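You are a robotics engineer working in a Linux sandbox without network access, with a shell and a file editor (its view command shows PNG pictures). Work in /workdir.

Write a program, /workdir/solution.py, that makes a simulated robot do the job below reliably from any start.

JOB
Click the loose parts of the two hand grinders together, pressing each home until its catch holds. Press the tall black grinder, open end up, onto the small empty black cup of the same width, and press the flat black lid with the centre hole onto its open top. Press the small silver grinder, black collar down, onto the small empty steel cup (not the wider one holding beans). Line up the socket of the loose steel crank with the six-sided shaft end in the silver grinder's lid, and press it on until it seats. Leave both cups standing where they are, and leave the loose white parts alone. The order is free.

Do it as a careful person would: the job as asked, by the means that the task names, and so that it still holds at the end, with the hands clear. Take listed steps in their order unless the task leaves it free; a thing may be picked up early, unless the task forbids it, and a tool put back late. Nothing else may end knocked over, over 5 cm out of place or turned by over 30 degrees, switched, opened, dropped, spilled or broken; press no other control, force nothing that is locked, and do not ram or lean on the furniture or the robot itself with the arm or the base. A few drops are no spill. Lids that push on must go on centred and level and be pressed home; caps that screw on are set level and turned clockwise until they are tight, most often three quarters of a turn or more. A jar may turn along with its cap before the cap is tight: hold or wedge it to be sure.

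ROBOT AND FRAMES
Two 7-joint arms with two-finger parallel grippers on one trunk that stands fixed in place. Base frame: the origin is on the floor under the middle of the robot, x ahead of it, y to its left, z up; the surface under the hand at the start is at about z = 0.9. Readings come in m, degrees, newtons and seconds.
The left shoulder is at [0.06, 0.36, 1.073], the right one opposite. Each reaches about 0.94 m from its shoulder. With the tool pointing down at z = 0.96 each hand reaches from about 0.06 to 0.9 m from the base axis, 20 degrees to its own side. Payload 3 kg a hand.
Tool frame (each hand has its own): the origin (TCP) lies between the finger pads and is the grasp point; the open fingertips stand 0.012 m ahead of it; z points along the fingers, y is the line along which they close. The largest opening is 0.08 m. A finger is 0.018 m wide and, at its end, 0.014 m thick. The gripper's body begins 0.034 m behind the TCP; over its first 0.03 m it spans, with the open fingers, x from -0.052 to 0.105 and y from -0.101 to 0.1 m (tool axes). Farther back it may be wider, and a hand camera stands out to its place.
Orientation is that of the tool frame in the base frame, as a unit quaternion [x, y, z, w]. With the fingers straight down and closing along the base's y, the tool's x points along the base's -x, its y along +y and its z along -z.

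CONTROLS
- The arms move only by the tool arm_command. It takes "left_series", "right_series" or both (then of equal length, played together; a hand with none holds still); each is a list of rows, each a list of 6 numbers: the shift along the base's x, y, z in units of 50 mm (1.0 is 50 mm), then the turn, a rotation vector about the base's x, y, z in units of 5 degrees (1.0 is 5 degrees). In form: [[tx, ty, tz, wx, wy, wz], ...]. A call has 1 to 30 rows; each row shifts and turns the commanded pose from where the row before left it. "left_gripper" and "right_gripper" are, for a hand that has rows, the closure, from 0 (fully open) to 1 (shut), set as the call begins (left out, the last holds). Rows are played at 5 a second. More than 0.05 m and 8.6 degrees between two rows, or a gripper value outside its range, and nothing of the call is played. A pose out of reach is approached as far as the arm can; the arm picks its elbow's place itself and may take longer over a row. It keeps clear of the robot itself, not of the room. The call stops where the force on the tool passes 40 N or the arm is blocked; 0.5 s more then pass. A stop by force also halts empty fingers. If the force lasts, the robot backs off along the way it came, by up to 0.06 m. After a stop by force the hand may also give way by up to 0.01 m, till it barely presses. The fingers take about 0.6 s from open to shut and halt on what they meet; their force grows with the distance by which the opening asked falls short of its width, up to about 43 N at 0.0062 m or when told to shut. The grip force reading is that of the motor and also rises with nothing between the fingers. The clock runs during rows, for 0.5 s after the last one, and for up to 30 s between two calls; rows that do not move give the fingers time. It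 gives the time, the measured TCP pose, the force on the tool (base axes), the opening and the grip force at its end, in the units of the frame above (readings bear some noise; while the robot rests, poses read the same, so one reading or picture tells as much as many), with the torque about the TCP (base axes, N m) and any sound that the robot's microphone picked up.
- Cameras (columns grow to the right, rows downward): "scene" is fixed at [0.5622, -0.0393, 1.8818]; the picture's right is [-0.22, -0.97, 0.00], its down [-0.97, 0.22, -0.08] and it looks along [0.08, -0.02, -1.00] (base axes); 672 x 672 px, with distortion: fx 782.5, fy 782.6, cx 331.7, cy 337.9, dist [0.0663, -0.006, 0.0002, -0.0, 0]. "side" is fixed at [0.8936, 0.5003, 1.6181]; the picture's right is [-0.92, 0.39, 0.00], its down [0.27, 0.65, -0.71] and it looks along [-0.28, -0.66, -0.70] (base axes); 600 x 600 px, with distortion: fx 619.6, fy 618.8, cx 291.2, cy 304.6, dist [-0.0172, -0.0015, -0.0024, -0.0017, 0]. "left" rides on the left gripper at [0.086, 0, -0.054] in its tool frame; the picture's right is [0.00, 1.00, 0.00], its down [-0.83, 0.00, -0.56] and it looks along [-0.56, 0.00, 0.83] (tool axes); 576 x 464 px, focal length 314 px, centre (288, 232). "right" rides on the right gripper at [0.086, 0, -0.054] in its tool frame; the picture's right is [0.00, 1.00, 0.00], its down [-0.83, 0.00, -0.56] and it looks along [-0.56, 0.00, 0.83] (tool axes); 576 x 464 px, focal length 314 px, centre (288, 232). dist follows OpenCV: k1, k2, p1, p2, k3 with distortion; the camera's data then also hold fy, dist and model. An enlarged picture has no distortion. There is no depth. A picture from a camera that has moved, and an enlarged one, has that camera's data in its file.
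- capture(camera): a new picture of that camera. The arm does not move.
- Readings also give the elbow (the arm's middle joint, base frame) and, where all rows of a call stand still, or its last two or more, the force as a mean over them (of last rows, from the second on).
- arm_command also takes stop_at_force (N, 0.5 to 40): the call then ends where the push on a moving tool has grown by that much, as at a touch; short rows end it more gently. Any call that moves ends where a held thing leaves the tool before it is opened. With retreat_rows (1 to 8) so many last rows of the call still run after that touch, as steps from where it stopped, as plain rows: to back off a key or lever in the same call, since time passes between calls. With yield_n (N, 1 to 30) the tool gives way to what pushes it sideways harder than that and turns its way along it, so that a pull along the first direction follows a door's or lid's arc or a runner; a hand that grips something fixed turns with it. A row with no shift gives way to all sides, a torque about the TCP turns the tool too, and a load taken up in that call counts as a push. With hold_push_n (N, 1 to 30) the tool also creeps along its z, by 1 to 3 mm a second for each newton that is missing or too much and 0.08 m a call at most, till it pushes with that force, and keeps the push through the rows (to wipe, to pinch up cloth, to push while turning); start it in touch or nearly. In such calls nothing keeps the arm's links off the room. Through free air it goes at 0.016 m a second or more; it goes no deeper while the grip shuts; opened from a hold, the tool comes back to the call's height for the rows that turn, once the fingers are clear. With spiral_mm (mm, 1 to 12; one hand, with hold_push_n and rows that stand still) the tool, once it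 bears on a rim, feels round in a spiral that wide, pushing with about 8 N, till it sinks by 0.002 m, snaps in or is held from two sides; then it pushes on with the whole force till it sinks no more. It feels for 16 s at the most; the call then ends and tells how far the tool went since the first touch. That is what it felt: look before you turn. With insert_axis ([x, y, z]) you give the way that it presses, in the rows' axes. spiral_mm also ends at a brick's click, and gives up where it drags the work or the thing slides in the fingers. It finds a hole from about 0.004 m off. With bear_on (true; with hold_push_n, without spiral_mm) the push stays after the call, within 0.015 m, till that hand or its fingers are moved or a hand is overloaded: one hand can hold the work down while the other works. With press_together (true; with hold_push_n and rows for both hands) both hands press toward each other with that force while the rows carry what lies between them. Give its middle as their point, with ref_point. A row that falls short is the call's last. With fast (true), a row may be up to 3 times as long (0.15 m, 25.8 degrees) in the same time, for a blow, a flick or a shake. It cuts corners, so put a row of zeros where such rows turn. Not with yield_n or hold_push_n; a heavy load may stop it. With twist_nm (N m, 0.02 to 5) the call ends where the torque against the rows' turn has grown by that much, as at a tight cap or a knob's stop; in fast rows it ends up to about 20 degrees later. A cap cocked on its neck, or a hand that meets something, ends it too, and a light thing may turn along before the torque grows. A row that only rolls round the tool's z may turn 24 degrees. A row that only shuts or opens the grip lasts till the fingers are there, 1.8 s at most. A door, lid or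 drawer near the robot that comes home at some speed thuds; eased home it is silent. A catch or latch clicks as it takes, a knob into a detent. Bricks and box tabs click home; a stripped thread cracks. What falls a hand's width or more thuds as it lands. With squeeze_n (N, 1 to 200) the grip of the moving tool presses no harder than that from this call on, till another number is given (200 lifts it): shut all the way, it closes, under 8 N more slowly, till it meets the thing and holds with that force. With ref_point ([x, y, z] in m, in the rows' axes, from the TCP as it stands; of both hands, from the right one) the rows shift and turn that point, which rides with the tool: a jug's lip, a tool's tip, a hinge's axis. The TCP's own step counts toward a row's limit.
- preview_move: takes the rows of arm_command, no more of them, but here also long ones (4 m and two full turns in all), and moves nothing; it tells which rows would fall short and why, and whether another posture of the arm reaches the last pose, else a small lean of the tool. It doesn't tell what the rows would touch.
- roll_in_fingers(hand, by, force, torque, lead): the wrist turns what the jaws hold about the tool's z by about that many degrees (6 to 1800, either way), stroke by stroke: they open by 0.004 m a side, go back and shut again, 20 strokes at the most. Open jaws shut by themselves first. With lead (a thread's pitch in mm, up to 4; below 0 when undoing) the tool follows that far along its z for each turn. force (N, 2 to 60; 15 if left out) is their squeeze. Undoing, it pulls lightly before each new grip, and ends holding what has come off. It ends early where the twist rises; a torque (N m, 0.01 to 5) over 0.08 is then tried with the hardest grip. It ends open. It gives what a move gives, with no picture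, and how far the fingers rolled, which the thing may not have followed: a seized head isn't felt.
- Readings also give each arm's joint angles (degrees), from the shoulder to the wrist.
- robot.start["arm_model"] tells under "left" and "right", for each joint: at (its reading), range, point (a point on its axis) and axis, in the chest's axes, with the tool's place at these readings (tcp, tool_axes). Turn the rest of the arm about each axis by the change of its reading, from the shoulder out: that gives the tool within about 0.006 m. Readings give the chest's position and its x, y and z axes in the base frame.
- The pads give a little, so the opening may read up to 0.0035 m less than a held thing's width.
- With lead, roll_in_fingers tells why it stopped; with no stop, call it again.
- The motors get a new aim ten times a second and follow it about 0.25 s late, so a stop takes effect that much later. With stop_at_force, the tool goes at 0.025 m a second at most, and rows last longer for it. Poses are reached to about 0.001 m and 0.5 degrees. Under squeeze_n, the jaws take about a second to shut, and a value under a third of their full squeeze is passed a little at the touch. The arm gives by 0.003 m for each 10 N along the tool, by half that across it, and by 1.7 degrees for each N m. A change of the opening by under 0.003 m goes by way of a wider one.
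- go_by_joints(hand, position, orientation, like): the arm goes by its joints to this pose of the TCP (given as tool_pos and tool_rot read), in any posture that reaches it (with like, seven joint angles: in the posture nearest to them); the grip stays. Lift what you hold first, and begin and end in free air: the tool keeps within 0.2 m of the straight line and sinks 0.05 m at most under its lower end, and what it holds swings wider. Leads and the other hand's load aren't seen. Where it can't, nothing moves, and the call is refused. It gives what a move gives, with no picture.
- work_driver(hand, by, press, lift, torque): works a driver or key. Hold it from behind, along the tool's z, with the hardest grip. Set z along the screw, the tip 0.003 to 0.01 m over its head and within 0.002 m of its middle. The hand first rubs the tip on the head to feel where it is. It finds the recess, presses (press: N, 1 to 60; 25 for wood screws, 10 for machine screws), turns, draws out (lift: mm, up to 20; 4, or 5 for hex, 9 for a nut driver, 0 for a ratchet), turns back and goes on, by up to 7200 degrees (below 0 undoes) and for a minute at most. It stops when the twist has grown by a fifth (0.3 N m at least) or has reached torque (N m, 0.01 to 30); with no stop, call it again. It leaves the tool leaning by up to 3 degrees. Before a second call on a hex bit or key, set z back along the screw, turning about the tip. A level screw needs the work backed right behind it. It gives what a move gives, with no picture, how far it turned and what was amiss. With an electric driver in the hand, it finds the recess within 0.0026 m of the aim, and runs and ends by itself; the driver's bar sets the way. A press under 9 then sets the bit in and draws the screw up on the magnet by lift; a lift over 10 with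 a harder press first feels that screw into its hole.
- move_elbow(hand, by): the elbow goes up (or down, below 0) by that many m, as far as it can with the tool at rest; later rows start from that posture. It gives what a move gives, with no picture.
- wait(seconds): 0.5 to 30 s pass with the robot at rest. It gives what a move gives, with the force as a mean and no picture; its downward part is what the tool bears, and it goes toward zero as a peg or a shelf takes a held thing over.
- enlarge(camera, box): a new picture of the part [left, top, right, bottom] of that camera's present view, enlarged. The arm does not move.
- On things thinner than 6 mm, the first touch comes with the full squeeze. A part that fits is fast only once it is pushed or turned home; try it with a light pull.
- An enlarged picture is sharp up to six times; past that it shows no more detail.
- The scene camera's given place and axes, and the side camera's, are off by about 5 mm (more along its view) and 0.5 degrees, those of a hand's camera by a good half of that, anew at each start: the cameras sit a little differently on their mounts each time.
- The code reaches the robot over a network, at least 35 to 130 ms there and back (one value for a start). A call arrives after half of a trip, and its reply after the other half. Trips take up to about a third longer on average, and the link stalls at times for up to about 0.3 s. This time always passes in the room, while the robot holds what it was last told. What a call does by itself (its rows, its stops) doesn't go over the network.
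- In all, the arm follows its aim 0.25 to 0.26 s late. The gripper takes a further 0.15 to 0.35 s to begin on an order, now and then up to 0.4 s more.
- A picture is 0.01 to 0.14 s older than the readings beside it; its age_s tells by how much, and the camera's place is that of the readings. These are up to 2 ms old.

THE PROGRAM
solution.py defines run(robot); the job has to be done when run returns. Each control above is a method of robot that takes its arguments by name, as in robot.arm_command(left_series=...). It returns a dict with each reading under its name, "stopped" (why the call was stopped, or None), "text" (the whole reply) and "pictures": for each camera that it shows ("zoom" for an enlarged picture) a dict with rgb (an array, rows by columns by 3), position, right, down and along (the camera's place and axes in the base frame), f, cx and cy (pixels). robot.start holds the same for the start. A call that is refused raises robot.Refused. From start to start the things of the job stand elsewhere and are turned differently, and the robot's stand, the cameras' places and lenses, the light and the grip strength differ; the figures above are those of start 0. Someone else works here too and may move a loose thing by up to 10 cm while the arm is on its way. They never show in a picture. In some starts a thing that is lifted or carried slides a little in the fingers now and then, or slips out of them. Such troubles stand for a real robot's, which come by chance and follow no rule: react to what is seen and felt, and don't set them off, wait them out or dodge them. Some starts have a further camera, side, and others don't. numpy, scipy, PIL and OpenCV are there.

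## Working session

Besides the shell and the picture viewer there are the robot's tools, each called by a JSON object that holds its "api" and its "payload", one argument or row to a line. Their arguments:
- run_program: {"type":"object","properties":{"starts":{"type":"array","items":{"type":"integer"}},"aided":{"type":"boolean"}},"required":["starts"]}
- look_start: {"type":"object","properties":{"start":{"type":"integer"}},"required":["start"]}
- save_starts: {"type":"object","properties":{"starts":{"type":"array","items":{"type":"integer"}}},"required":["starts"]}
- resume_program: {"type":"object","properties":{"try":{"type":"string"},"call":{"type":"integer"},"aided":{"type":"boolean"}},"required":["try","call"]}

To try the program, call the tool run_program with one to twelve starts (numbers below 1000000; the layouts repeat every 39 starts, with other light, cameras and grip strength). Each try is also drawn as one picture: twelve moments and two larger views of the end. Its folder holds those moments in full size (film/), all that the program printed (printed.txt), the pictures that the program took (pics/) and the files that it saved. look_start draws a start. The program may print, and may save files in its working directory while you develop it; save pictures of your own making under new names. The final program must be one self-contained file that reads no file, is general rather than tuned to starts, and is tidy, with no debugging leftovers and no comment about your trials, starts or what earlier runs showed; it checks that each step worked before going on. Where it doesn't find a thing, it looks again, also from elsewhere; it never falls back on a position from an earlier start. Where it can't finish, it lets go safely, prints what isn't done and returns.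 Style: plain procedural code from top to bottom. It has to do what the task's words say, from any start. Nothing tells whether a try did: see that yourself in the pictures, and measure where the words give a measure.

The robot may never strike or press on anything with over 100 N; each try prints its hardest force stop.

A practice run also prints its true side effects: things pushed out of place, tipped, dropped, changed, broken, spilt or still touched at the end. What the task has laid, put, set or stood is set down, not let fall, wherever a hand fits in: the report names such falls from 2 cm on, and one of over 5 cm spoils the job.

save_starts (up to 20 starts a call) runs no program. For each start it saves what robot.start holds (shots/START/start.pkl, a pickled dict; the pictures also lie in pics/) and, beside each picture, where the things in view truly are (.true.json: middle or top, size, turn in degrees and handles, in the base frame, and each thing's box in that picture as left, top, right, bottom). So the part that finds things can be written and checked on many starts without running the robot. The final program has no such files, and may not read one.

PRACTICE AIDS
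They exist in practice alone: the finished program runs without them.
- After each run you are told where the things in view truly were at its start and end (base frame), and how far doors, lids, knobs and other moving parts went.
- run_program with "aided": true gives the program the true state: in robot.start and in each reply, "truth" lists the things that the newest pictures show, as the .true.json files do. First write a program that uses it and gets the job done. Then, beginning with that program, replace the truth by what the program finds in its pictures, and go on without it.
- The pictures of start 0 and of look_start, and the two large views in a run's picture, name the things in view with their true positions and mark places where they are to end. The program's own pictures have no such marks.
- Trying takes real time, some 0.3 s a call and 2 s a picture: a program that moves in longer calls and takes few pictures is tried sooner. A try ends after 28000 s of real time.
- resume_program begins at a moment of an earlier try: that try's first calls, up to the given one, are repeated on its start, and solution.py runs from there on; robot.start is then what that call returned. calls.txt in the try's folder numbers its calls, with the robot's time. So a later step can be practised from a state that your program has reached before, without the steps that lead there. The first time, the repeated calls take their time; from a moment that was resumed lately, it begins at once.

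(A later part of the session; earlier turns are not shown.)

```bash
cd /workdir && sed -n 800,1200p solution.py
```

```text
    """Enlarged pictures of the points and their surroundings from two sides."""
    views = []
    for viewpoint in best_viewpoints(hand, points.mean(0), heading, 0.05):
        travel(robot, hand, *viewpoint["pose"], exact=False)
        views.append(close_up(robot, hand, points, 0.035))
    return views


def measure_lying(robot, hand, name, guesses, heading):
    """Look from two sides at a part that lies in about one of these poses; say whether it does, and note which."""
    def outline(eye):
        return edges_of(name, eye)

    views = two_views(robot, hand, np.vstack([placed(balls_of(name), *guess)[:, :3] for guess in guesses]), heading)
    fits = []
    for place, axes in guesses:
        for shift in (-0.015, 0, 0.015):
            ahead = shift * axes[:, 0 if name == "crank" else 2] * [1, 1, 0]
            fits.append(fit_outline(views, outline, place + ahead, axes, [0.012, 0.012, 0, 0, 0, 12]))
    place, axes, _, _ = max(fits, key=lambda fit: fit[2])
    place, axes, score, _ = fit_outline(views, outline, place, axes, [0.002, 0.002, 0.002, 0, 0, 1])
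    if score > 0.42:
        state["things"][name] = {"place": place, "axes": axes}
    return score > 0.42


def calibrate(robot, hand):
    """Find how the camera truly sits on the hand, from views all round a thing's round top."""
    if hand in state["calibrated"]:
        return
    options = {name: [one for one in viewpoints(hand, state["things"][name]["place"]) if one["slant"] < 46]
               for name in bare_tops() if name in state["things"] and not is_fallen(name)
               and name not in state["loose"] & {"lid"} and (name != SEAT["crank"] or "crank" in state["loose"])}
    name = max(options, key=lambda name: len(options[name]) * (1 + 0.3 * whim()), default=None)
    if name is None or len(options[name]) < 7:
        raise RuntimeError("no round top can be seen from all sides")
    guess, found = state["things"][name]["place"].copy(), options[name]
    traits = np.array([np.r_[one["pose"][1].ravel(), one["angle"] / 30, one["distance"] / 0.1] for one in found])
    chosen = [0]
    while len(chosen) < 7:
        chosen.append(np.linalg.norm(traits[:, None] - traits[chosen], axis=2).min(1).argmax())
    traces = []
    for viewpoint in sorted((found[index] for index in chosen), key=lambda one: WRIST_SIGN[hand] * one["heading"]):
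        traces.append(look_at_rim(robot, hand, name, viewpoint, guess, 0.012 if any(traces) else 0.02))
        if traces.count(None) > 1:
            raise doubt(name, "is not where it was seen")
    traces = [one for one in traces if one]
    weights = np.repeat([0.0001 / 0.003, 0.0001 / 0.005], 3)
    fit = least_squares(lambda x: np.r_[rim_misses(traces, x[:4], x[4:]), x[4:] * weights],
                        np.r_[guess, RADIUS, np.zeros(6)], x_scale=0.001)
    if np.linalg.norm(fit.fun) > 0.0007 or abs(fit.x[3] - RADIUS) > 0.0008:
        raise RuntimeError(f"the views of the {name} do not agree")
    state["mount"][hand] = fit.x[4:]
    state["calibrated"].add(hand)
    state["things"][name]["place"] = fit.x[:3]


def level_grid(low, high, height, cell):
    """Points on a level plane; x grows along the columns and y down the rows."""
    x, y = np.meshgrid(np.arange(low[0], high[0], cell), np.arange(low[1], high[1], cell))
    return np.stack([x, y, np.full_like(x, height)], -1)


# ---------------------------------------------------------------- searching the table

def lay(view, image, cells):
    """What the image shows at each cell of a grid; zero where it is out of view."""
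    return cv2.remap(image, np.clip(project(view, cells), -9, 9999).astype(np.float32), None, cv2.INTER_LINEAR)


def disc(radius):
    reach = np.arange(-int(radius), int(radius) + 1)
    return (np.hypot(*np.meshgrid(reach, reach)) <= radius).astype(np.uint8)


def slack(view):
    """How far from its true place a thing on the table may show in the view."""
    return 0.011 if view["hand"] is None else 0.0015 if view["hand"] in state["calibrated"] else 0.0045


def with_masks(view):
    """Add to a view where the fingers leave it free, where it shows bare wood, and its shade against the wood."""
    rows, columns = view["wood"].shape
    view["free"] = np.ones((rows, columns), np.float32)
    if view["hand"]:
        view["free"][round(0.69 * rows):, np.abs(np.arange(columns) - view["cx"]) > 0.19 * columns] = 0
    if "hidden" in view:
        view["free"][round(0.69 * rows):] = view["free"][pixels_of(view, view["hidden"])] = 0
    wood = view["wood"] * view["free"] > 0.35
    if wood.mean() < 0.02:
        return None
    view["bare"] = view["free"] * (view["wood"] > 0.55 * np.median(view["wood"][wood]))
    view["shade"] = view["light"] / np.median(view["light"][wood])
    return view


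def table_outline(views):
    """The sides of the table's top as far as it has been seen, as rows (outward normal, offset)."""
    wide = (np.subtract(AREA[0], 0.2), np.add(AREA[1], 0.4))
    cells = level_grid(*wide, state["table"], COARSE)
    bare, free = (sum(lay(view, view[mask], cells) for view in views) for mask in ("bare", "free"))
    wood = ndimage.binary_opening((bare > 0.6 * free) & (bare > 1.5), disc(3))
    return ConvexHull(cells[wood][:, :2]).equations


def ring_map(views, height):
    """Per cell of the plane at that height: how well a round top shows there, and how bright it is."""
    offsets = np.arange(-RADIUS - FINE, RADIUS + 1.5 * FINE, FINE)
    offsets = (offsets - offsets.mean()) + 1j * (offsets - offsets.mean())[:, None]
    ring = np.exp(-((np.abs(offsets) - RADIUS + 0.0005) / FINE) ** 2)
    kernel = -ring / ring.sum() * np.exp(2j * np.angle(offsets))
    inside = disc(0.75 * RADIUS / FINE).astype(np.float32)
    cells = level_grid(*AREA, state["table"] + height, FINE)
    score, shade, count = 0, 0, 0
    for view in views:
        seen = lay(view, np.dstack([view["edges"], view["shade"], view["free"]]), cells)
        field = seen[..., 0] + 1j * seen[..., 1]
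        along_y, along_x = np.gradient((project(view, cells) @ [1, 1j]).astype(np.complex64))
        across = np.conj(1j * np.sqrt(field))
        field = -np.abs(field) * np.exp(2j * np.arctan2((across * along_y).real, (across * along_x).real))
        fit = cv2.filter2D(field.real, -1, kernel.real) + cv2.filter2D(field.imag, -1, kernel.imag)
        shows = cv2.filter2D(seen[..., 3], -1, inside / inside.sum()) > 0.95
        score = score + shows * cv2.dilate(fit, disc(slack(view) / FINE))
        shade = shade + shows * cv2.filter2D(seen[..., 2], -1, inside / inside.sum())
        count = count + shows
    return cv2.GaussianBlur(score / (count + 1), (0, 0), 1), shade / np.maximum(count, 1)


def hidden_spots(views):
    """The spots over the table through which no view sees bare wood, as far as they rest on the table."""
    masks = [cv2.erode(np.dstack([view["bare"], view["free"]]), disc(1 + 400 * slack(view))) for view in views]
    heights = state["table"] + np.arange(COARSE / 2, TALLEST, COARSE)
    spots, hidden = np.array([level_grid(*AREA, height, COARSE) for height in heights]), [False]
    for cells in spots:
        bare, seen = np.sum([lay(view, mask, cells) * over_table(view, cells)[..., None]
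                             for view, mask in zip(views, masks)], 0).transpose(2, 0, 1)
        hidden.append((bare < 0.2 * seen + 0.1) & ((seen > 1.5) | hidden[-1]))
    hidden = np.array(hidden[1:])
    low = hidden & (spots[..., 2] < state["table"] + 0.06)
    hidden &= ndimage.binary_dilation(low.any(0), disc(0.02 / COARSE))
    return spots[ndimage.binary_propagation(low, mask=low | ndimage.binary_opening(hidden, np.ones((1, 3, 3))))]


def over_table(view, spots):
    """Whether the view has the table behind the spots."""
    eye = camera_of(view)[0]
    return from_edge(eye + (spots - eye) * (eye[2] - state["table"]) / (eye[2] - spots[..., 2:])) > 0.01


def pixels_of(view, balls):
    """Where in the view the balls show."""
    mask, eye = np.zeros(view["wood"].shape, np.uint8), camera_of(view)[0]
    for ball in balls:
        radius = 1.3 * (ball[3] + slack(view)) * view["f"] / np.linalg.norm(ball[:3] - eye)
        cv2.circle(mask, np.clip(project(view, ball[:3]), -999, 9999).astype(int).tolist(), round(radius), 1, -1)
    return mask > 0


def height_map(views):
    """How high things stand on each cell: at most as high as is hidden, and about as high as the views prove.

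    What hides the wood on a line of sight is at least as high as the lowest hidden spot on that line.
    """
    spots = hidden_spots(views)
    known = [ball for name, thing in state["things"].items()
             for ball in placed(balls_of(name), thing["place"], thing["axes"])]
    heights, proven = spots[:, 2] - state["table"], np.zeros(len(spots))
    for view in views:
        size = np.array(view["bare"].shape) - 1
        pixels = tuple(np.clip(project(view, spots)[:, ::-1].round(), 0, size).astype(int).T)
        lowest = np.full(view["bare"].shape, TALLEST, np.float32)
        np.minimum.at(lowest, pixels, heights)
        thing = cv2.erode(view["free"] - view["bare"], disc(2), borderValue=0) * ~pixels_of(view, known)
        proven = np.maximum(proven, (cv2.erode(lowest, disc(5)) * thing)[pixels] * over_table(view, spots))
    most, least = np.zeros((2, *level_grid(*AREA, 0, COARSE).shape[:2]), np.float32)
    cells = tuple(((spots[:, :2] - AREA[0]) / COARSE).round().astype(int).T[::-1])
    np.maximum.at(most, cells, heights + COARSE / 2)
    np.maximum.at(least, cells, proven)
    return np.minimum(most, 1.4 * cv2.dilate(least, disc(0.03 / COARSE)) + 0.025)


def unexplained(heights):
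    """The height map without the things whose places are known."""
    columns, cells = obstacles(), level_grid(*AREA, 0, COARSE)
    aside = np.linalg.norm(cells[..., None, :2] - columns[:, :2], axis=3) - columns[:, 2]
    return heights * (aside.min(2, initial=1) > 0.012)


def rests_of(name):
    """The ways in which a part can lie along the table's x: its axes and its origin's height."""
    if name == "crank":
        return [(turn("y", CRANK_PITCH), HEIGHT[name])] + [(turn("YX", [-2.5, roll]), 0.0067) for roll in (-89, 89)]
    return [(turn("y", 90), RADIUS)] if "grinder" in name else []


def footprint_matches(name, covered):
    """The poses of rest at which the part's footprint best matches the covered cells of the table; the best first."""
    offsets, matches = level_grid([-25 * COARSE] * 2, [25.5 * COARSE] * 2, 0, COARSE), []
    for rest, height in rests_of(name):
        cells = level_grid(*AREA, state["table"] + height, COARSE)
        for axes in [turn("z", heading) @ rest for heading in range(0, 360, 6)]:
            balls = placed(balls_of(name), np.zeros(3), axes)
            aside = (np.linalg.norm(offsets[..., None, :2] - balls[:, :2], axis=3) - balls[:, 3]).min(2)
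            inside, around = aside < 0.002, np.abs(aside - 0.016) < 0.008
            match = cv2.filter2D(covered, -1, inside / inside.sum() - around / around.sum())
            for row, column in np.argwhere((match > 0.35) & (match == cv2.dilate(match, disc(4)))):
                matches.append((match[row, column], cells[row, column], axes))
    poses = []
    for _, place, axes in sorted(matches, key=lambda match: -match[0]):
        if all(np.linalg.norm(place - other[0]) > 0.04 or angle_between(axes, other[1]) > 40 for other in poses):
            poses.append((place, axes))
    return poses


def find_lying(robot, name, covered):
    """Look closely at the likeliest of the covered patches till the part is found lying on one."""
    guesses = [guess for guess in footprint_matches(name, covered.astype(np.float32))
               if min(np.linalg.norm(guess[0] - shoulder) for shoulder in SHOULDER.values()) < 1]
    for _ in range(3):
        if not guesses:
            return
        middles = np.array([place + axes @ middle_of(name) for place, axes in guesses])
        near = np.linalg.norm(middles - middles[0], axis=1) < 0.04
        hand = HANDS[int(middles[0, 1] < 0)]
        park(robot, HANDS[hand == "left"])
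        calibrate(robot, hand)
        poses = [guesses[index] for index in np.flatnonzero(near)[:8]]
        if viewpoints(hand, middles[0], 0.05) and measure_lying(robot, hand, name, poses, bearing(hand, middles[0])):
            return
        guesses = [guesses[index] for index in np.flatnonzero(~near)]


def find_top(views, name, earlier):
    """Find the thing's round top and note its place, and that of all that is joined to it."""
    score, shade = ring_map(views, standing_height(name))
    cells = level_grid(*AREA, state["table"] + standing_height(name), FINE)
    score[(shade < SHADE[name][0]) | (shade > SHADE[name][1])] *= 0.5
    for other, thing in state["things"].items():
        score[np.linalg.norm((cells - thing["place"])[..., :2], axis=2) < 0.04 * (other != "crank")] = 0
    if earlier.get(name) and name not in state["loose"]:   # it stands where it stood, unless it shows clearly elsewhere
        near = np.linalg.norm((cells - earlier[name]["place"])[..., :2], axis=2) < 0.004
        score[near] = np.maximum(score[near] + 0.12, 0.35)
    ranked = score.copy()
    for other, place in state["doubts"]:
        ranked[np.linalg.norm(cells - place, axis=2) < 0.02 * (other == name)] *= 0.8
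    best = np.unravel_index(np.argmax(ranked * (score > 0.3)), score.shape)
    if score[best] <= 0.3:
        return
    for part in stack_of(name):
        thing = earlier.get(part)
        if not thing or np.linalg.norm(thing["place"][:2] - cells[best][:2]) > 0.008 or thing["axes"][2, 2] < 0.5:
            thing = {"place": np.r_[cells[best][:2], state["table"] + standing_height(part)],
                     "axes": thing["axes"] if thing and part == "crank" else np.eye(3)}
        state["things"][part] = thing


def stack_of(name):
    """The thing and all that is joined to it."""
    stack = {name}
    for part in 2 * list(SEAT.keys() - state["loose"]):
        if stack & {part, SEAT[part]}:
            stack |= {part, SEAT[part]}
    return stack


def map_room(heights):
    """Note for every spot over the table how far it is from what the height map shows."""
    levels = np.arange(0, TALLEST + 0.12, COARSE)[:, None, None]
    free = levels >= heights * ndimage.binary_opening(heights > 0, np.ones((2, 2)))
    free[0, 0, 0] = False
    state["room"] = (ndimage.distance_transform_edt(free) - 0.5) * COARSE


def look_from(robot, hand, poses):
    views = []
    for place, axes in poses:
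        place = place + 0.01 * whim() * state["random"].uniform(-1, 1, 3) * [1, 1, 0]
        travel(robot, hand, within_reach(hand, place, axes), axes, exact=False)
        views.append(capture(robot, hand))
    return views


def survey(robot):
    """Find the things of the job, however they lie, and map what else stands on the table."""
    for hand in HANDS:
        if np.linalg.norm(tool_pose(hand)[0][:2] - SHOULDER[hand][:2]) > 0.34:
            rise(robot, hand)
    for hand in HANDS:
        park(robot, hand)
    views = [capture(robot, camera) for camera in state["lens"] if camera not in HANDS]
    for hand, side in zip(HANDS, (1, -1)):
        set_jaws(robot, hand, 0.08)
        poses = [(np.array([x, side * y, state["table"] + 0.345]), attitude(side * heading, lean))
                 for x, y, heading, lean in LOOKOUTS]
        views += look_from(robot, hand, poses)
        park(robot, hand)
    views = [view for view in map(with_masks, views) if view]
    state["outline"] = table_outline(views)
    earlier, state["things"] = state["things"], {}
    for name in bare_tops():
        find_top(views, name, earlier)
    heights = unexplained(height_map(views))
    map_room(heights)
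    for name in ("black grinder", "silver grinder", "crank"):
        if name in state["loose"] and name not in state["things"]:
            find_lying(robot, name, (heights > 0) & ~state["clutter"])
            heights = unexplained(heights)
            map_room(heights)
    if len(state["things"]) == len(HEIGHT):
        state["clutter"] = heights > 0


def follow_seat(robot, hand):
    """Look for the seat of the held part round its last place; say whether it was found."""
    name = SEAT[state["held"][hand]["name"]]
    rise(robot, hand)
    place = np.r_[tool_pose(hand)[0][:2], state["table"] + TALLEST + 0.06]
    axes = attitude(tool_angles(hand, *tool_pose(hand))[0], -10)
    sides = (-0.17, -0.1, 0.1, 0.17) if "cup" in name else (-0.07, 0, 0.07)
    views = look_from(robot, hand, [(place + axes @ [0, side, 0], axes) for side in sides])
    for view in views:
        view["hidden"] = placed(state["held"][hand]["balls"], *view["tool"])
    earlier = {part: state["things"].pop(part, None) for part in stack_of(name)}
    find_top([view for view in map(with_masks, views) if view], name, earlier)
    return name in state["things"]


# ---------------------------------------------------------------- choosing a grip

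def fingertip(lean, inset):
    """A point on the fingertips' end, in the tool frame, that nears their lowest edge as the tool leans."""
    return np.array([np.clip(lean * 0.0004, inset - FINGER_WIDTH / 2, FINGER_WIDTH / 2 - inset), 0, FINGERTIP])


def grips_of(name, across):
    """The tool's poses in the part's frame from which the jaws hold it well and leave its joint free."""
    if across:
        return [(-depth * UP, attitude(0, lean)) for depth in (0.025, 0.045, 0.07)
                for lean in (-105, -90, -75, 75, 90, 105)]
    if "grinder" in name:
        leans = np.arange(50, 71, 5) if is_fallen(name) else np.arange(0, 51, 5)
        depths = np.minimum((PALM - RADIUS * np.sin(np.radians(leans))) / np.cos(np.radians(leans)), 0.027)
        return [(-depth * UP, attitude(0, lean)) for depth, lean in zip(depths, leans)]
    if is_fallen(name):
        return []
    target, leans = ([0, 0, -0.0068], range(-45, 16, 5)) if name == "lid" else ([0.002, 0, -0.0055], range(-25, 41, 5))
    return [(target - attitude(0, lean) @ fingertip(lean, 0.002), attitude(0, lean)) for lean in leans]


def lean_of(axes):
    return np.degrees(np.arctan2(-axes[2, 0], -axes[2, 2]))


def tool_for(grip, place, axes):
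    """The tool's pose at which a part in this grip has the given pose."""
    return place + axes @ grip[0], axes @ grip[1]


def grip_on(tool, place, axes):
    return (tool[0] - place) @ axes, axes.T @ tool[1]


def held_pose(hand):
    (place, axes), grip = tool_pose(hand), state["held"][hand]["grip"]
    return place - axes @ grip[1].T @ grip[0], axes @ grip[1].T


def load_of(name, grip):
    """Balls in the tool frame that cover a part in this grip."""
    return placed(balls_of(name), -grip[0] @ grip[1], grip[1].T)


def cheapest(hand, name, grip, poses, columns, load=None, wider=0):
    """Of the poses that the part may have, the one that suits the arm best: (cost, pose)."""
    best = (np.inf, None)
    for pose in poses:
        low, axes = tool_for(grip, *pose)
        high = low + 0.045 * UP
        if not in_reach(hand, high, axes) or not in_reach(hand, low, axes):
            continue
        room = min(clearance(hand, spot, axes, columns, WIDTH[name] + 0.02 + wider, load) for spot in (low, high))
        twist = abs(tool_angles(hand, low, axes)[0] - bearing(hand, low))
        cost = 3000 * max(0, 0.025 - room) + 0.03 * twist + 300 * max(0, stretch(hand, high, axes) - 0.66) + whim()
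        if room > 0.003 and cost < best[0]:
            best = (cost, pose)
    return best


ANY_TURN = np.array([turn("z", heading) for heading in range(0, 360, 12)])


def home_of(name):
    """Where the part's origin is once it is pressed home."""
    return state["things"][SEAT[name]]["place"] + RISE[name] * UP


def rolled(axes, grip):
    """The axes of a lying grinder, rolled so that the grip comes from above."""
    return axes if (axes @ grip[1])[2, 2] < 0 else axes @ turn("z", 180)
```

```bash
cd /workdir && sed -n 1200,1500p solution.py
```

```text
def best_pick(hand, name, grip, wider=0):
    place, axes = state["things"][name]["place"], state["things"][name]["axes"]
    turns = [axes] if name == "crank" else [rolled(axes, grip)] if abs(axes[2, 2]) < 0.5 else ANY_TURN @ axes
    return cheapest(hand, name, grip, [(place, axes) for axes in turns], obstacles(without=[name]), wider=wider)


def best_put(hand, name, grip):
    shaft = state["things"][SEAT[name]]["axes"]
    turns = [shaft @ turn("z", heading) for heading in range(0, 360, 60)] if name == "crank" else ANY_TURN
    return cheapest(hand, name, grip, [(home_of(name), axes) for axes in turns],
                    obstacles(without=[name, SEAT[name]]), load_of(name, grip))


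def best_rest(hand, name, grip, spot, laid_for):
    """The best pose for the part on the table, its middle at the spot; a grinder may be laid handy for a hand."""
    rest, height = rests_of(name)[0] if laid_for or name == "crank" else (np.eye(3), HEIGHT[name])
    turns = ANY_TURN @ rest
    if laid_for:
        headings = bearing(laid_for, spot) + WRIST_SIGN[laid_for] * np.arange(130, 181, 10)
        turns = [rolled(turn("z", heading) @ rest, grip) for heading in headings]
    poses = [(np.r_[spot - (axes @ middle_of(name))[:2], state["table"] + height], axes) for axes in turns]
    return cheapest(hand, name, grip, poses, obstacles(without=[name]), load_of(name, grip))


def plan(name, hands=HANDS, aside=None):
    """The hand, grip and poses with which the part is best brought to its seat, or aside (spot, laid for)."""
    plans = []
    for hand in hands:
        for grip in grips_of(name, aside and aside[1]):
            cost, pick = best_pick(hand, name, grip)
            if pick is None:
                continue
            put_cost, put = best_rest(hand, name, grip, *aside) if aside else best_put(hand, name, grip)
            lean = lean_of(pick[1] @ grip[1]) if aside else lean_of(grip[1])
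            cost += put_cost + 0.4 * abs(lean) + 3 * max(0, -5 - lean) * (name == "crank")
            if put is not None:
                plans.append({"name": name, "hand": hand, "grip": grip, "pick": pick, "put": put, "aside": aside,
                              "cost": cost})
    return min(plans, key=lambda one: one["cost"], default=None)


def cost_after(choice):
    """What the choice and the cheapest way to finish after it cost together."""
    name, things, loose = choice["name"], state["things"], state["loose"]
    state["things"] = {**things, name: dict(zip(("place", "axes"), choice["put"]))}
    state["loose"] = loose - {name} if choice["aside"] is None else loose
    early_crank = 20 * (name == "crank" and bool(state["loose"]))
    cost = choice["cost"] + early_crank + best_choice()[0]
    state["things"], state["loose"] = things, loose
    return cost


def open_jobs():
    """The loose parts whose places, and whose seats' places, are known."""
    return [name for name in sorted(state["loose"]) if name in state["things"] and SEAT[name] in state["things"]]


def best_choice():
    """The cost of the cheapest order for the loose parts, and the plan for the first of them."""
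    choices = [plan(name) for name in open_jobs() if SEAT[name] not in state["loose"]]
    costs = [(cost_after(choice), choice) for choice in choices if choice]
    return min(costs, key=lambda one: one[0], default=(sum(1000 + 300 * is_fallen(name) for name in open_jobs()), None))


def free_places(name, near, pull=0.1):
    """Spots on the table with room round them for the part; the best first."""
    spots = level_grid(*AREA, state["table"], 0.02).reshape(-1, 3)
    room = np.minimum(gaps_to(obstacles(without=[name]), np.c_[spots, np.zeros(len(spots))]), from_edge(spots) - 0.03)
    reach = np.min([np.linalg.norm(spots - shoulder, axis=1) for shoulder in SHOULDER.values()], 0)
    worth = np.minimum(room, 0.12) - pull * np.linalg.norm((spots - near)[:, :2], axis=1) - np.maximum(reach - 0.75, 0)
    places = []
    for spot in spots[np.argsort(-worth)[:200], :2]:
        if all(np.linalg.norm(spot - place) > 0.08 for place in places):
            places.append(spot)
    return places


def asides_for(name):
    """Free spots near the part and near its seat, and for a fallen grinder the hands that it may be laid for."""
    spots = [spot for near in (name, SEAT[name]) for spot in free_places(name, state["things"][near]["place"])[:2]]
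    if not is_fallen(name):
        return [(spot, None) for spot in np.unique(spots, axis=0)]
    spots += free_places(name, np.array([0.65, 0, 0]), pull=0.5)[:2]
    return [(spot, laid_for) for spot in np.unique(spots, axis=0) for laid_for in (None, *HANDS) if "grinder" in name]


def next_choice():
    """The plan for the next move: a part to its seat or, where it would be hemmed in, to a free place."""
    costs = [best_choice()]
    if costs[0][0] > 150:
        choices = [plan(name, aside=aside) for name in open_jobs() for aside in asides_for(name)]
        for choice in filter(None, choices):
            unsteady = choice["name"] == "silver grinder" and not choice["aside"][1]
            costs.append((cost_after(choice) + 50 + 100 * unsteady, choice))
    cost, choice = min(costs, key=lambda one: one[0])
    if not choice:
        raise RuntimeError("no loose part can be reached")
    return choice


# ---------------------------------------------------------------- taking a part

def has_moved(robot, hand, name):
    """Whether a new picture shows the thing off its known place, or does not show it."""
    thing = state["things"][name]

    def outline(eye):
        if name in state["loose"]:
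            return edges_of(name, eye)
        return np.vstack([top_edges(name), wall_edges(RADIUS, -0.012, 0, eye)])

    view = close_up_of(robot, hand, outline, thing["place"], thing["axes"], 0.012)
    place, axes, score, stay = fit_outline([view], outline, thing["place"], thing["axes"],
                                           [0.012, 0.012, 0, 0, 0, 6 * (name == "crank" or is_fallen(name))])
    shift = np.linalg.norm(place - thing["place"])
    return score < 0.2 or (shift > (0.003 if name in state["loose"] else 0.0013) and stay < 0.6 * score)


def measure_seat(robot, hand, name, heading):
    views = measure_top(robot, hand, SEAT[name], heading)
    if name == "crank":
        measure_shaft(views)


def measure_part(robot, hand, name, heading):
    """Measure a loose part; a lid that does not show its top is turned over if it shows its underside."""
    place, axes = state["things"][name]["place"], state["things"][name]["axes"]
    if name == "crank" or is_fallen(name):
        if not measure_lying(robot, hand, name, [(place, axes)], heading):
            raise doubt(name, "is not where it was seen")
        return
    try:
        measure_top(robot, hand, name, heading)
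    except RuntimeError:
        if name == "lid" and measure_lying(robot, hand, name, [(place - HEIGHT[name] * UP, turn("x", 180))], heading):
            set_upright(robot, name)
        raise


def grasp(robot, hand, name, grip, axes, aside=None):
    """Close the jaws on the part below them, which is turned as the axes say, and lift it."""
    thing = state["things"][name]
    place, tool_axes = tool_for(grip, thing["place"], axes)
    if lower(robot, hand, tool_pose(hand)[0][2] - place[2] - 0.003, 6, step=0.005):
        raise RuntimeError(f"the fingers met something on their way to the {name}")
    settle(robot, hand, place, tool_axes)
    set_jaws(robot, hand, 0)
    if abs(opening_of(hand) - WIDTH[name]) > 0.003:
        set_jaws(robot, hand, WIDTH[name] + 0.02)
        raise RuntimeError(f"the jaws did not close on the {name}")
    place, tool_axes = grip_on(tool_pose(hand), thing["place"], axes)
    grip = place * [1, 0, 1], attitude(0, lean_of(tool_axes))
    held = {"name": name, "grip": grip, "balls": load_of(name, grip), "aside": aside, "lying": is_fallen(name),
            "width": WIDTH[name], "skew": (np.zeros(3), np.eye(3)), "sure": True,
            "seat checked": is_fallen(name), "clicks": state["clicks"]}
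    state["held"][hand] = held
    del state["things"][name]
    if shows_in_hand(hand):
        spread = [0.0006 if name == "crank" else 0.001, 0.0003, 0.001, 0.2, 0.7, 0.2]
        place, axes, score, _ = fit_held(robot, hand, spread)
        if score > 0.35:
            held["skew"] = grip_on((place, axes), *held_pose(hand))
    lift(robot, hand, 0.02)
    check_load(hand)


def take(robot, name, hand, aside=None):
    """Choose a grip on a part that has been measured, go over it, see that it is still there, and take it up."""
    choice = plan(name, [hand], aside)
    if not choice:
        raise RuntimeError(f"no grip on the {name} is in reach")
    place, axes = tool_for(choice["grip"], *choice["pick"])
    travel(robot, hand, place + 0.045 * UP, axes)
    set_jaws(robot, hand, WIDTH[name] + 0.02)
    if has_moved(robot, hand, name):
        raise RuntimeError(f"the {name} has moved")
    grasp(robot, hand, name, choice["grip"], choice["pick"][1], aside)


def fetch(robot, choice):
    """Measure a part and its seat, and take the part up."""
    name, hand = choice["name"], choice["hand"]
    park(robot, HANDS[hand == "left"])
    set_jaws(robot, hand, 0.08)
    calibrate(robot, hand)
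    heading = tool_angles(hand, *tool_for(choice["grip"], *choice["pick"]))[0]
    if choice["aside"] is None:
        measure_seat(robot, hand, name, heading)
    measure_part(robot, hand, name, heading)
    take(robot, name, hand, choice["aside"])


def shows_in_hand(hand):
    """Whether the hand's camera sees the held part's length, and not just its end."""
    return abs(lean_of(state["held"][hand]["grip"][1])) < 73


def fit_held(robot, hand, *spreads):
    """Fit the held part's outline, skewed as the camera saw it when it was taken, to a new picture.

    Each wider spread is searched only if the one before it gave a poor fit.
    """
    held = state["held"][hand]
    (place, axes), (skew_place, skew_axes) = held_pose(hand), held["skew"]

    def outline(eye):
        edges = edges_of(held["name"], eye)
        if held["name"] == "crank":   # the pads cover the sides of its head
            edges = edges[(np.abs(edges[:, 0, 1]) < 0.0058) | (edges[:, 0, 0] > 0.016)]
        return edges @ skew_axes.T + [skew_place, np.zeros(3)]

    view = close_up_of(robot, hand, outline, place, axes, min(spreads[0][2], 0.02) + 0.002)
    points, fits = outline((camera_of(view)[0] - place) @ axes)[:, 0], []
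    for spread in spreads:
        fit = fit_outline([view], outline, place, axes, spread, axes)
        shown = max(0.5, np.isfinite(sample(view["light"], project(view, fit[0] + points @ fit[1].T))).mean())
        fits.append((fit[0], fit[1], fit[2] / shown, fit[3] / shown))
        if fits[-1][2] > 0.55:
            break
    return fits[-1] if fits[-1][2] > 1.2 * fits[0][2] else fits[0]


def check_grip(robot, hand):
    """See how the part sits in the fingers and take note; say whether it has slid by much.

    A part slides up or down and swings about the pads. It hardly tilts across them,
    unless it is a grinder that hangs by its rim.
    """
    held, before = state["held"][hand], held_pose(hand)
    if "grinder" in held["name"]:
        spreads = [0.007, 0.0003, 0.035, 0.2, 25, 0.2], [0.008, 0.001, 0.04, 7, 28, 0.2]
    else:
        spreads = ([0.0006, 0.0003, 0.006, 0.2, 15, 0.2],)
    place, axes, score, stay = fit_held(robot, hand, *spreads)
    held["sure"] = score > 0.35
    if stay > 0.88 * score or not held["sure"]:
        return False
    held["grip"] = grip_on(tool_pose(hand), place, axes)
    held["balls"] = load_of(held["name"], held["grip"])
    return np.linalg.norm(place - before[0]) > 0.003 or angle_between(axes, before[1]) > 3


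# ---------------------------------------------------------------- making a joint

def sits_well(hand):
    """Whether the last look at the held part showed it clearly, with the pads on enough of it."""
    held = state["held"][hand]
    return held["sure"] and not ("grinder" in held["name"] and held["grip"][0][2] > 0.001)


def bring(robot, hand):
    """Carry the part over its seat and check both once more; return how the part is to be turned."""
    held = state["held"][hand]
    name = held["name"]
    if skim(robot, hand, home_of(name)) and "grinder" in name:
        check_grip(robot, hand)
    for _ in range(5):
        _, pose = best_put(hand, name, held["grip"])
        if pose is None or not sits_well(hand):
            break
        place, axes = tool_for(held["grip"], *pose)
        ahead = np.cross(axes[:, 1], UP) * 0.0005 * max(0, -lean_of(axes))
        travel(robot, hand, place + ahead + (TIP[name] - RISE[name] + 0.03) * UP, axes)
        if check_grip(robot, hand) or not sits_well(hand):
            continue
        if held["seat checked"] or not has_moved(robot, hand, SEAT[name]):
            held["seat checked"] = False
            return pose[1]
        measure_seat(robot, hand, name, tool_angles(hand, place, axes)[0])
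        held["seat checked"] = True
    put_down(robot, hand)
    raise RuntimeError(f"the {name} cannot be brought to its seat in this grip")


def tip_offset(hand):
    """Where the held part's leading end is against its place at home."""
    name, (place, axes) = state["held"][hand]["name"], held_pose(hand)
    return place - TIP[name] * (axes[:, 2] - UP) - home_of(name)


def feel_in(robot, hand, axes, clicks, misses):
    """Sink the part into its seat and say whether it went in.

    Each landing on the rim makes that spot an unlikely place for the opening, and the
    next try goes where the opening is then most likely to be. A crank that lands on the
    sunken shaft end is off by only a little.
    """
    held = state["held"][hand]
    name, grip = held["name"], held["grip"]
    way = TIP[name] - RISE[name]
    tip = (-TIP[name] * UP - grip[0]) @ grip[1]
    spots = level_grid([-0.003, -0.003], [0.00305, 0.00305], 0, 0.0001)
    above = way + 0.004
    for attempt in range(5):
        odds = (1 + (spots ** 2).sum(2) / 0.0007 ** 2) ** -2
        for miss in misses:
            away = np.linalg.norm((spots - miss)[..., :2], axis=2)
            on_shaft = name == "crank" and miss[2] < way - SHAFT_DEPTH / 2
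            odds *= 1 - 0.85 * np.exp(-(away / (0.0004 if on_shaft else 0.0006)) ** 4)
            odds *= 1 + 4 * on_shaft * np.exp(-(away / 0.0012) ** 4)
```

```bash
cd /workdir && sed -n 1500,1780p solution.py
```

```text
            odds *= 1 + 4 * on_shaft * np.exp(-(away / 0.0012) ** 4)
        aim = spots.reshape(-1, 3)[ndimage.gaussian_filter(odds, 4).argmax()]
        settle(robot, hand, *tool_for(grip, home_of(name) + aim + above * UP, axes), point=tip)
        if not creep(robot, hand, above + 0.006):
            raise RuntimeError(f"the {name} found no seat under it")
        landing = tip_offset(hand)
        if state["clicks"] > clicks or landing[2] < 0.6 * way:
            return True
        if attempt and landing[2] > way + 0.0016:   # too high for the rim, so it has slid in the fingers
            return False
        misses.append(landing)
        above = max(landing[2], way - 0.001) + 0.0025
        lift(robot, hand, 0.003)
    return False


def press(robot, hand, clicks, forces, way):
    """Press straight down, harder each time, till more than so many clicks have been heard."""
    for force in forces:
        lower(robot, hand, way + 0.0006 * force, force)
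        if state["clicks"] > clicks:
            return True
    return False


def release(robot, hand):
    """Open the jaws, note where the part stays, and rise clear of it."""
    name, (place, axes) = state["held"][hand]["name"], held_pose(hand)
    state["things"][name] = {"place": place, "axes": axes if name == "crank" or axes[2, 2] < 0.5 else np.eye(3)}
    state["held"][hand] = None
    set_jaws(robot, hand, WIDTH[name] + 0.02)
    lift(robot, hand, 0.04 if "grinder" in name else 0.02)


def stand_over_foot(robot, hand):
    """Swing a grinder that has slid down to the table upright over its foot; say whether it was down there."""
    held = state["held"][hand]
    height = HEIGHT[held["name"]]
    for _ in range(3):
        place, axes = held_pose(hand)
        foot = place - height * axes[:, 2]
        if "grinder" not in held["name"] or axes[2, 2] < 0.8 or foot[2] > state["table"] + 0.012:
            return False
        upright = Rotation.from_rotvec(np.cross(axes[:, 2], UP)).as_matrix() @ axes
        move(robot, hand, [tool_for(held["grip"], np.r_[foot[:2], state["table"] + height + 0.001], upright)], 0.004)
        check_load(hand)
        if not check_grip(robot, hand):
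            break
    return True


def carry_aside(robot, hand):
    """Bring the held part over a free place of the table."""
    held = state["held"][hand]
    name = held["name"]
    asides = [(spot, hand if held["lying"] else None) for spot in free_places(name, tool_pose(hand)[0], pull=0.5)]
    for aside in filter(None, [held["aside"], *asides]):
        _, pose = best_rest(hand, name, held["grip"], *aside)
        if pose is not None:
            break
    else:
        raise RuntimeError(f"there is no free place for the {name}")
    if held["aside"]:
        skim(robot, hand, tool_for(held["grip"], *pose)[0])
    for _ in range(3):
        travel(robot, hand, *tool_for(held["grip"], pose[0] + 0.02 * UP, pose[1]))
        if not shows_in_hand(hand) or not check_grip(robot, hand) or stand_over_foot(robot, hand):
            break


def put_down(robot, hand):
    """Set the held part down on the table and let it go."""
    if not stand_over_foot(robot, hand):
        carry_aside(robot, hand)
    creep(robot, hand, 0.06)
    release(robot, hand)


def press_with_fingertips(robot, hand, name, clicks):
    """Push a part that is already in its seat the rest of the way, with shut fingers on its middle."""
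    axes = state["aim"][hand][1]
    place = state["things"][name]["place"] - axes @ fingertip(lean_of(axes), 0)
    set_jaws(robot, hand, 0)
    settle(robot, hand, place + 0.006 * UP, axes)
    home = press(robot, hand, clicks, (12, 20, 30), 0.012)
    lift(robot, hand, 0.03)
    return home


def press_home(robot, hand, axes, clicks):
    """Press the part that has entered its seat and let it go; if it does not click, hold it again."""
    name, grip = state["held"][hand]["name"], state["held"][hand]["grip"]
    clicked = press(robot, hand, clicks, (12, 20, 30) if "grinder" in name else (8,), 0.008)
    if not clicked and ("grinder" in name or tip_offset(hand)[2] > 0.5 * (TIP[name] - RISE[name])):
        return False
    release(robot, hand)
    if "grinder" in name or press_with_fingertips(robot, hand, name, clicks):
        return True
    set_jaws(robot, hand, WIDTH[name] + 0.02)
    grasp(robot, hand, name, grip, axes)
    return False


def note_home(name):
    state["things"][name]["place"][2] = home_of(name)[2]
    state["loose"].remove(name)
    print(f"the {name} has clicked onto the {SEAT[name]}")


def fit_in(robot, hand):
    """Bring the held part to its seat and press it in till its catch clicks."""
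    name, misses = state["held"][hand]["name"], []
    for _ in range(5):
        axes, clicks = bring(robot, hand), state["clicks"]
        if feel_in(robot, hand, axes, clicks, misses) and press_home(robot, hand, axes, clicks):
            note_home(name)
            return
        lift(robot, hand, 0.025)
    put_down(robot, hand)
    raise RuntimeError(f"the {name} did not go home")


def clear_seat(robot, hand, name, clicks):
    """Look whether a round part that slipped out over its seat rests on it; unless it is home, take it up again."""
    home, way = home_of(name), TIP[name] - RISE[name]
    state["things"][name] = {"place": home + way * UP, "axes": np.eye(3)}
    views = two_views(robot, hand, circle(home + way * UP, 0.01, 4), tool_angles(hand, *tool_pose(hand))[0])
    place, axes, score, _ = fit_outline(views, lambda eye: top_edges(name), home + (way / 2 + 0.003) * UP, np.eye(3),
                                        [0.02, 0.02, way / 2 + 0.004, 12, 12, 0])
    if score < 0.4 or place[2] < home[2] - 0.003:
        del state["things"][name]
        return
    state["things"][name]["place"] = place
    if state["clicks"] > clicks and np.linalg.norm(place - home) < 0.002:
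        note_home(name)
        return
    state["lost over seat"] = hand, name, clicks
    take(robot, name, hand)
    del state["lost over seat"]


# ---------------------------------------------------------------- righting a fallen crank or lid

def righting_plan(name):
    """The hand, the tool's pose to pinch a fallen crank's knob or an upturned lid, and its pose with that upright."""
    place, axes = state["things"][name]["place"], state["things"][name]["axes"]
    pinch = place + axes @ (KNOB + 0.004 * UP if name == "crank" else np.zeros(3))
    heading = np.degrees(np.arctan2(axes[1, 2], axes[0, 2])) if name == "crank" else 0
    upright = (KNOB, attitude(180, 30 - CRANK_PITCH)) if name == "crank" else (0.004 * UP, attitude(0, 30))
    plans = []
    for hand in HANDS:
        picks = []
        for lean in range(-45, 1, 5):
            tool_axes = attitude(heading, lean)
            low = np.r_[pinch[:2], state["table"] + 0.001 - tool_axes[2] @ fingertip(2 * lean, 0)]
            grip = grip_on((low + (name == "lid") * np.array([0.006, 0, 0]) * np.sin(np.radians(-lean)), tool_axes),
                           place, axes)
            cost, pose = best_pick(hand, name, grip, 0.012 * (name == "crank"))
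            if pose is not None:
                picks.append((cost + 2 * lean, tool_for(grip, *pose)))
        for spot in free_places(name, place)[:4] if picks else []:
            cost, pose = best_rest(hand, name, upright, spot, False)
            if pose is None:
                continue
            (pick_cost, pick), (end, end_axes) = min(picks, key=lambda one: one[0]), tool_for(upright, *pose)
            if in_reach(hand, end + HANGING[name] * (UP - np.cross(UP, end_axes[:, 1])), end_axes):
                plans.append((pick_cost + cost + 50 * np.linalg.norm(spot - place[:2]), hand, pick, (end, end_axes)))
    return min(plans, key=lambda one: one[0], default=[None])[1:]


def set_upright(robot, name):
    """Pinch the part lightly, tip it up and drag it down over the table, so that it swings round between the pads."""
    found = righting_plan(name)
    if not found:
        return
    hand, pick, (place, axes) = found
    park(robot, HANDS[hand == "left"])
    travel(robot, hand, pick[0] + 0.045 * UP, pick[1])
    width = KNOB_SIZE[0] if name == "crank" else WIDTH[name]
    set_jaws(robot, hand, width + 0.016)
    if has_moved(robot, hand, name) or lower(robot, hand, 0.045, 6, step=0.005):
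        raise RuntimeError(f"the {name} is not as it was seen")
    set_jaws(robot, hand, 0, squeeze=12)
    del state["things"][name]
    hanging, back = HANGING[name], np.cross(UP, axes[:, 1])
    lift(robot, hand, hanging - 0.015)
    state["held"][hand] = {"name": name, "balls": np.array([[0, 0, 0, hanging - 0.028]]), "width": width - 0.008,
                           "clicks": state["clicks"]}
    try:
        travel(robot, hand, np.r_[(place - hanging * back)[:2], state["table"] + hanging], axes, exact=False)
    finally:
        for _ in range(25):
            if tool_pose(hand)[0][2] < place[2] + 0.003 or not state["held"][hand]:
                break
            play(robot, hand, [np.r_[0.0016 * back, 0, 0, 0]] * 5, hold_push_n=4, insert_axis=[0, 0, -1])
        state["held"][hand] = None
        set_jaws(robot, hand, width + 0.016)
    raise RuntimeError(f"the {name} has been turned over and has to be found again")


# ---------------------------------------------------------------- the job

def begin(robot):
    shape = level_grid(*AREA, 0, COARSE).shape[:2]
    state.update(reply=robot.start, lens=robot.start["pictures"], clicks=0, table=0.9, tables=[], things={},
                 loose=set(SEAT), held=dict.fromkeys(HANDS), mount={hand: np.zeros(6) for hand in HANDS},
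                 calibrated=set(), clutter=np.zeros(shape, bool), doubts=[], unreached=[], setbacks=0,
                 random=np.random.default_rng(0))
    state["aim"] = {hand: tool_pose(hand) for hand in HANDS}
    map_room(np.zeros(shape))


def holding_hand():
    return next((hand for hand in HANDS if state["held"][hand]), None)


def recover(robot):
    """Go on after a setback that has left a part in a hand, or perhaps on top of its seat."""
    hand = holding_hand()
    if not hand:
        clear_seat(robot, *state.pop("lost over seat"))
    elif follow_seat(robot, hand) and state["held"][hand]["aside"] is None:
        measure_seat(robot, hand, state["held"][hand]["name"], tool_angles(hand, *tool_pose(hand))[0])
        fit_in(robot, hand)
    else:
        put_down(robot, hand)


def work(robot):
    """Find the things and join them; raises at the first step that does not work."""
    survey(robot)
    for name in open_jobs():
        if "grinder" not in name and is_fallen(name):
            set_upright(robot, name)
    for _ in range(8):
        choice = next_choice()
        fetch(robot, choice)
        (fit_in if choice["aside"] is None else put_down)(robot, choice["hand"])
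        if not state["loose"]:
            return
    raise RuntimeError("the parts were only moved about")


def finish(robot):
    """Let go of what is still held, bring both hands clear, and tell what is not done."""
    for hand in HANDS:
        try:
            if state["held"][hand]:
                put_down(robot, hand)
        except (RuntimeError, robot.Refused) as trouble:
            print(trouble)
        if state["held"][hand]:
            lower(robot, hand, tool_pose(hand)[0][2] - state["table"], 4, step=0.005)
            release(robot, hand)
        try:
            rise(robot, hand)
            park(robot, hand)
        except (RuntimeError, robot.Refused) as trouble:
            print(trouble)
    for name in sorted(state["loose"]):
        print(f"not done: the {name} is not on the {SEAT[name]}")


def run(robot):
    begin(robot)
    while state["loose"] and state["setbacks"] < PATIENCE:
        try:
            (recover if holding_hand() or "lost over seat" in state else work)(robot)
        except (RuntimeError, ValueError, KeyError, robot.Refused) as trouble:
            print("setback:", trouble)
            state["setbacks"] += 1
    finish(robot)
```

```bash
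cd /workdir && awk 'length>120' solution.py | wc -l; grep -n "DBG\|dbg\|pickle\|open(" solution.py; python3 -m pyflakes solution.py; cp solution.py solution_tidy_v9.py; cp -r src src_old9; md5sum solution.py
```

```text
0
8bb3ad4095e7a9d1ff5c9b5f3e644ab8  solution.py
python3.13: No module named pyflakes
```

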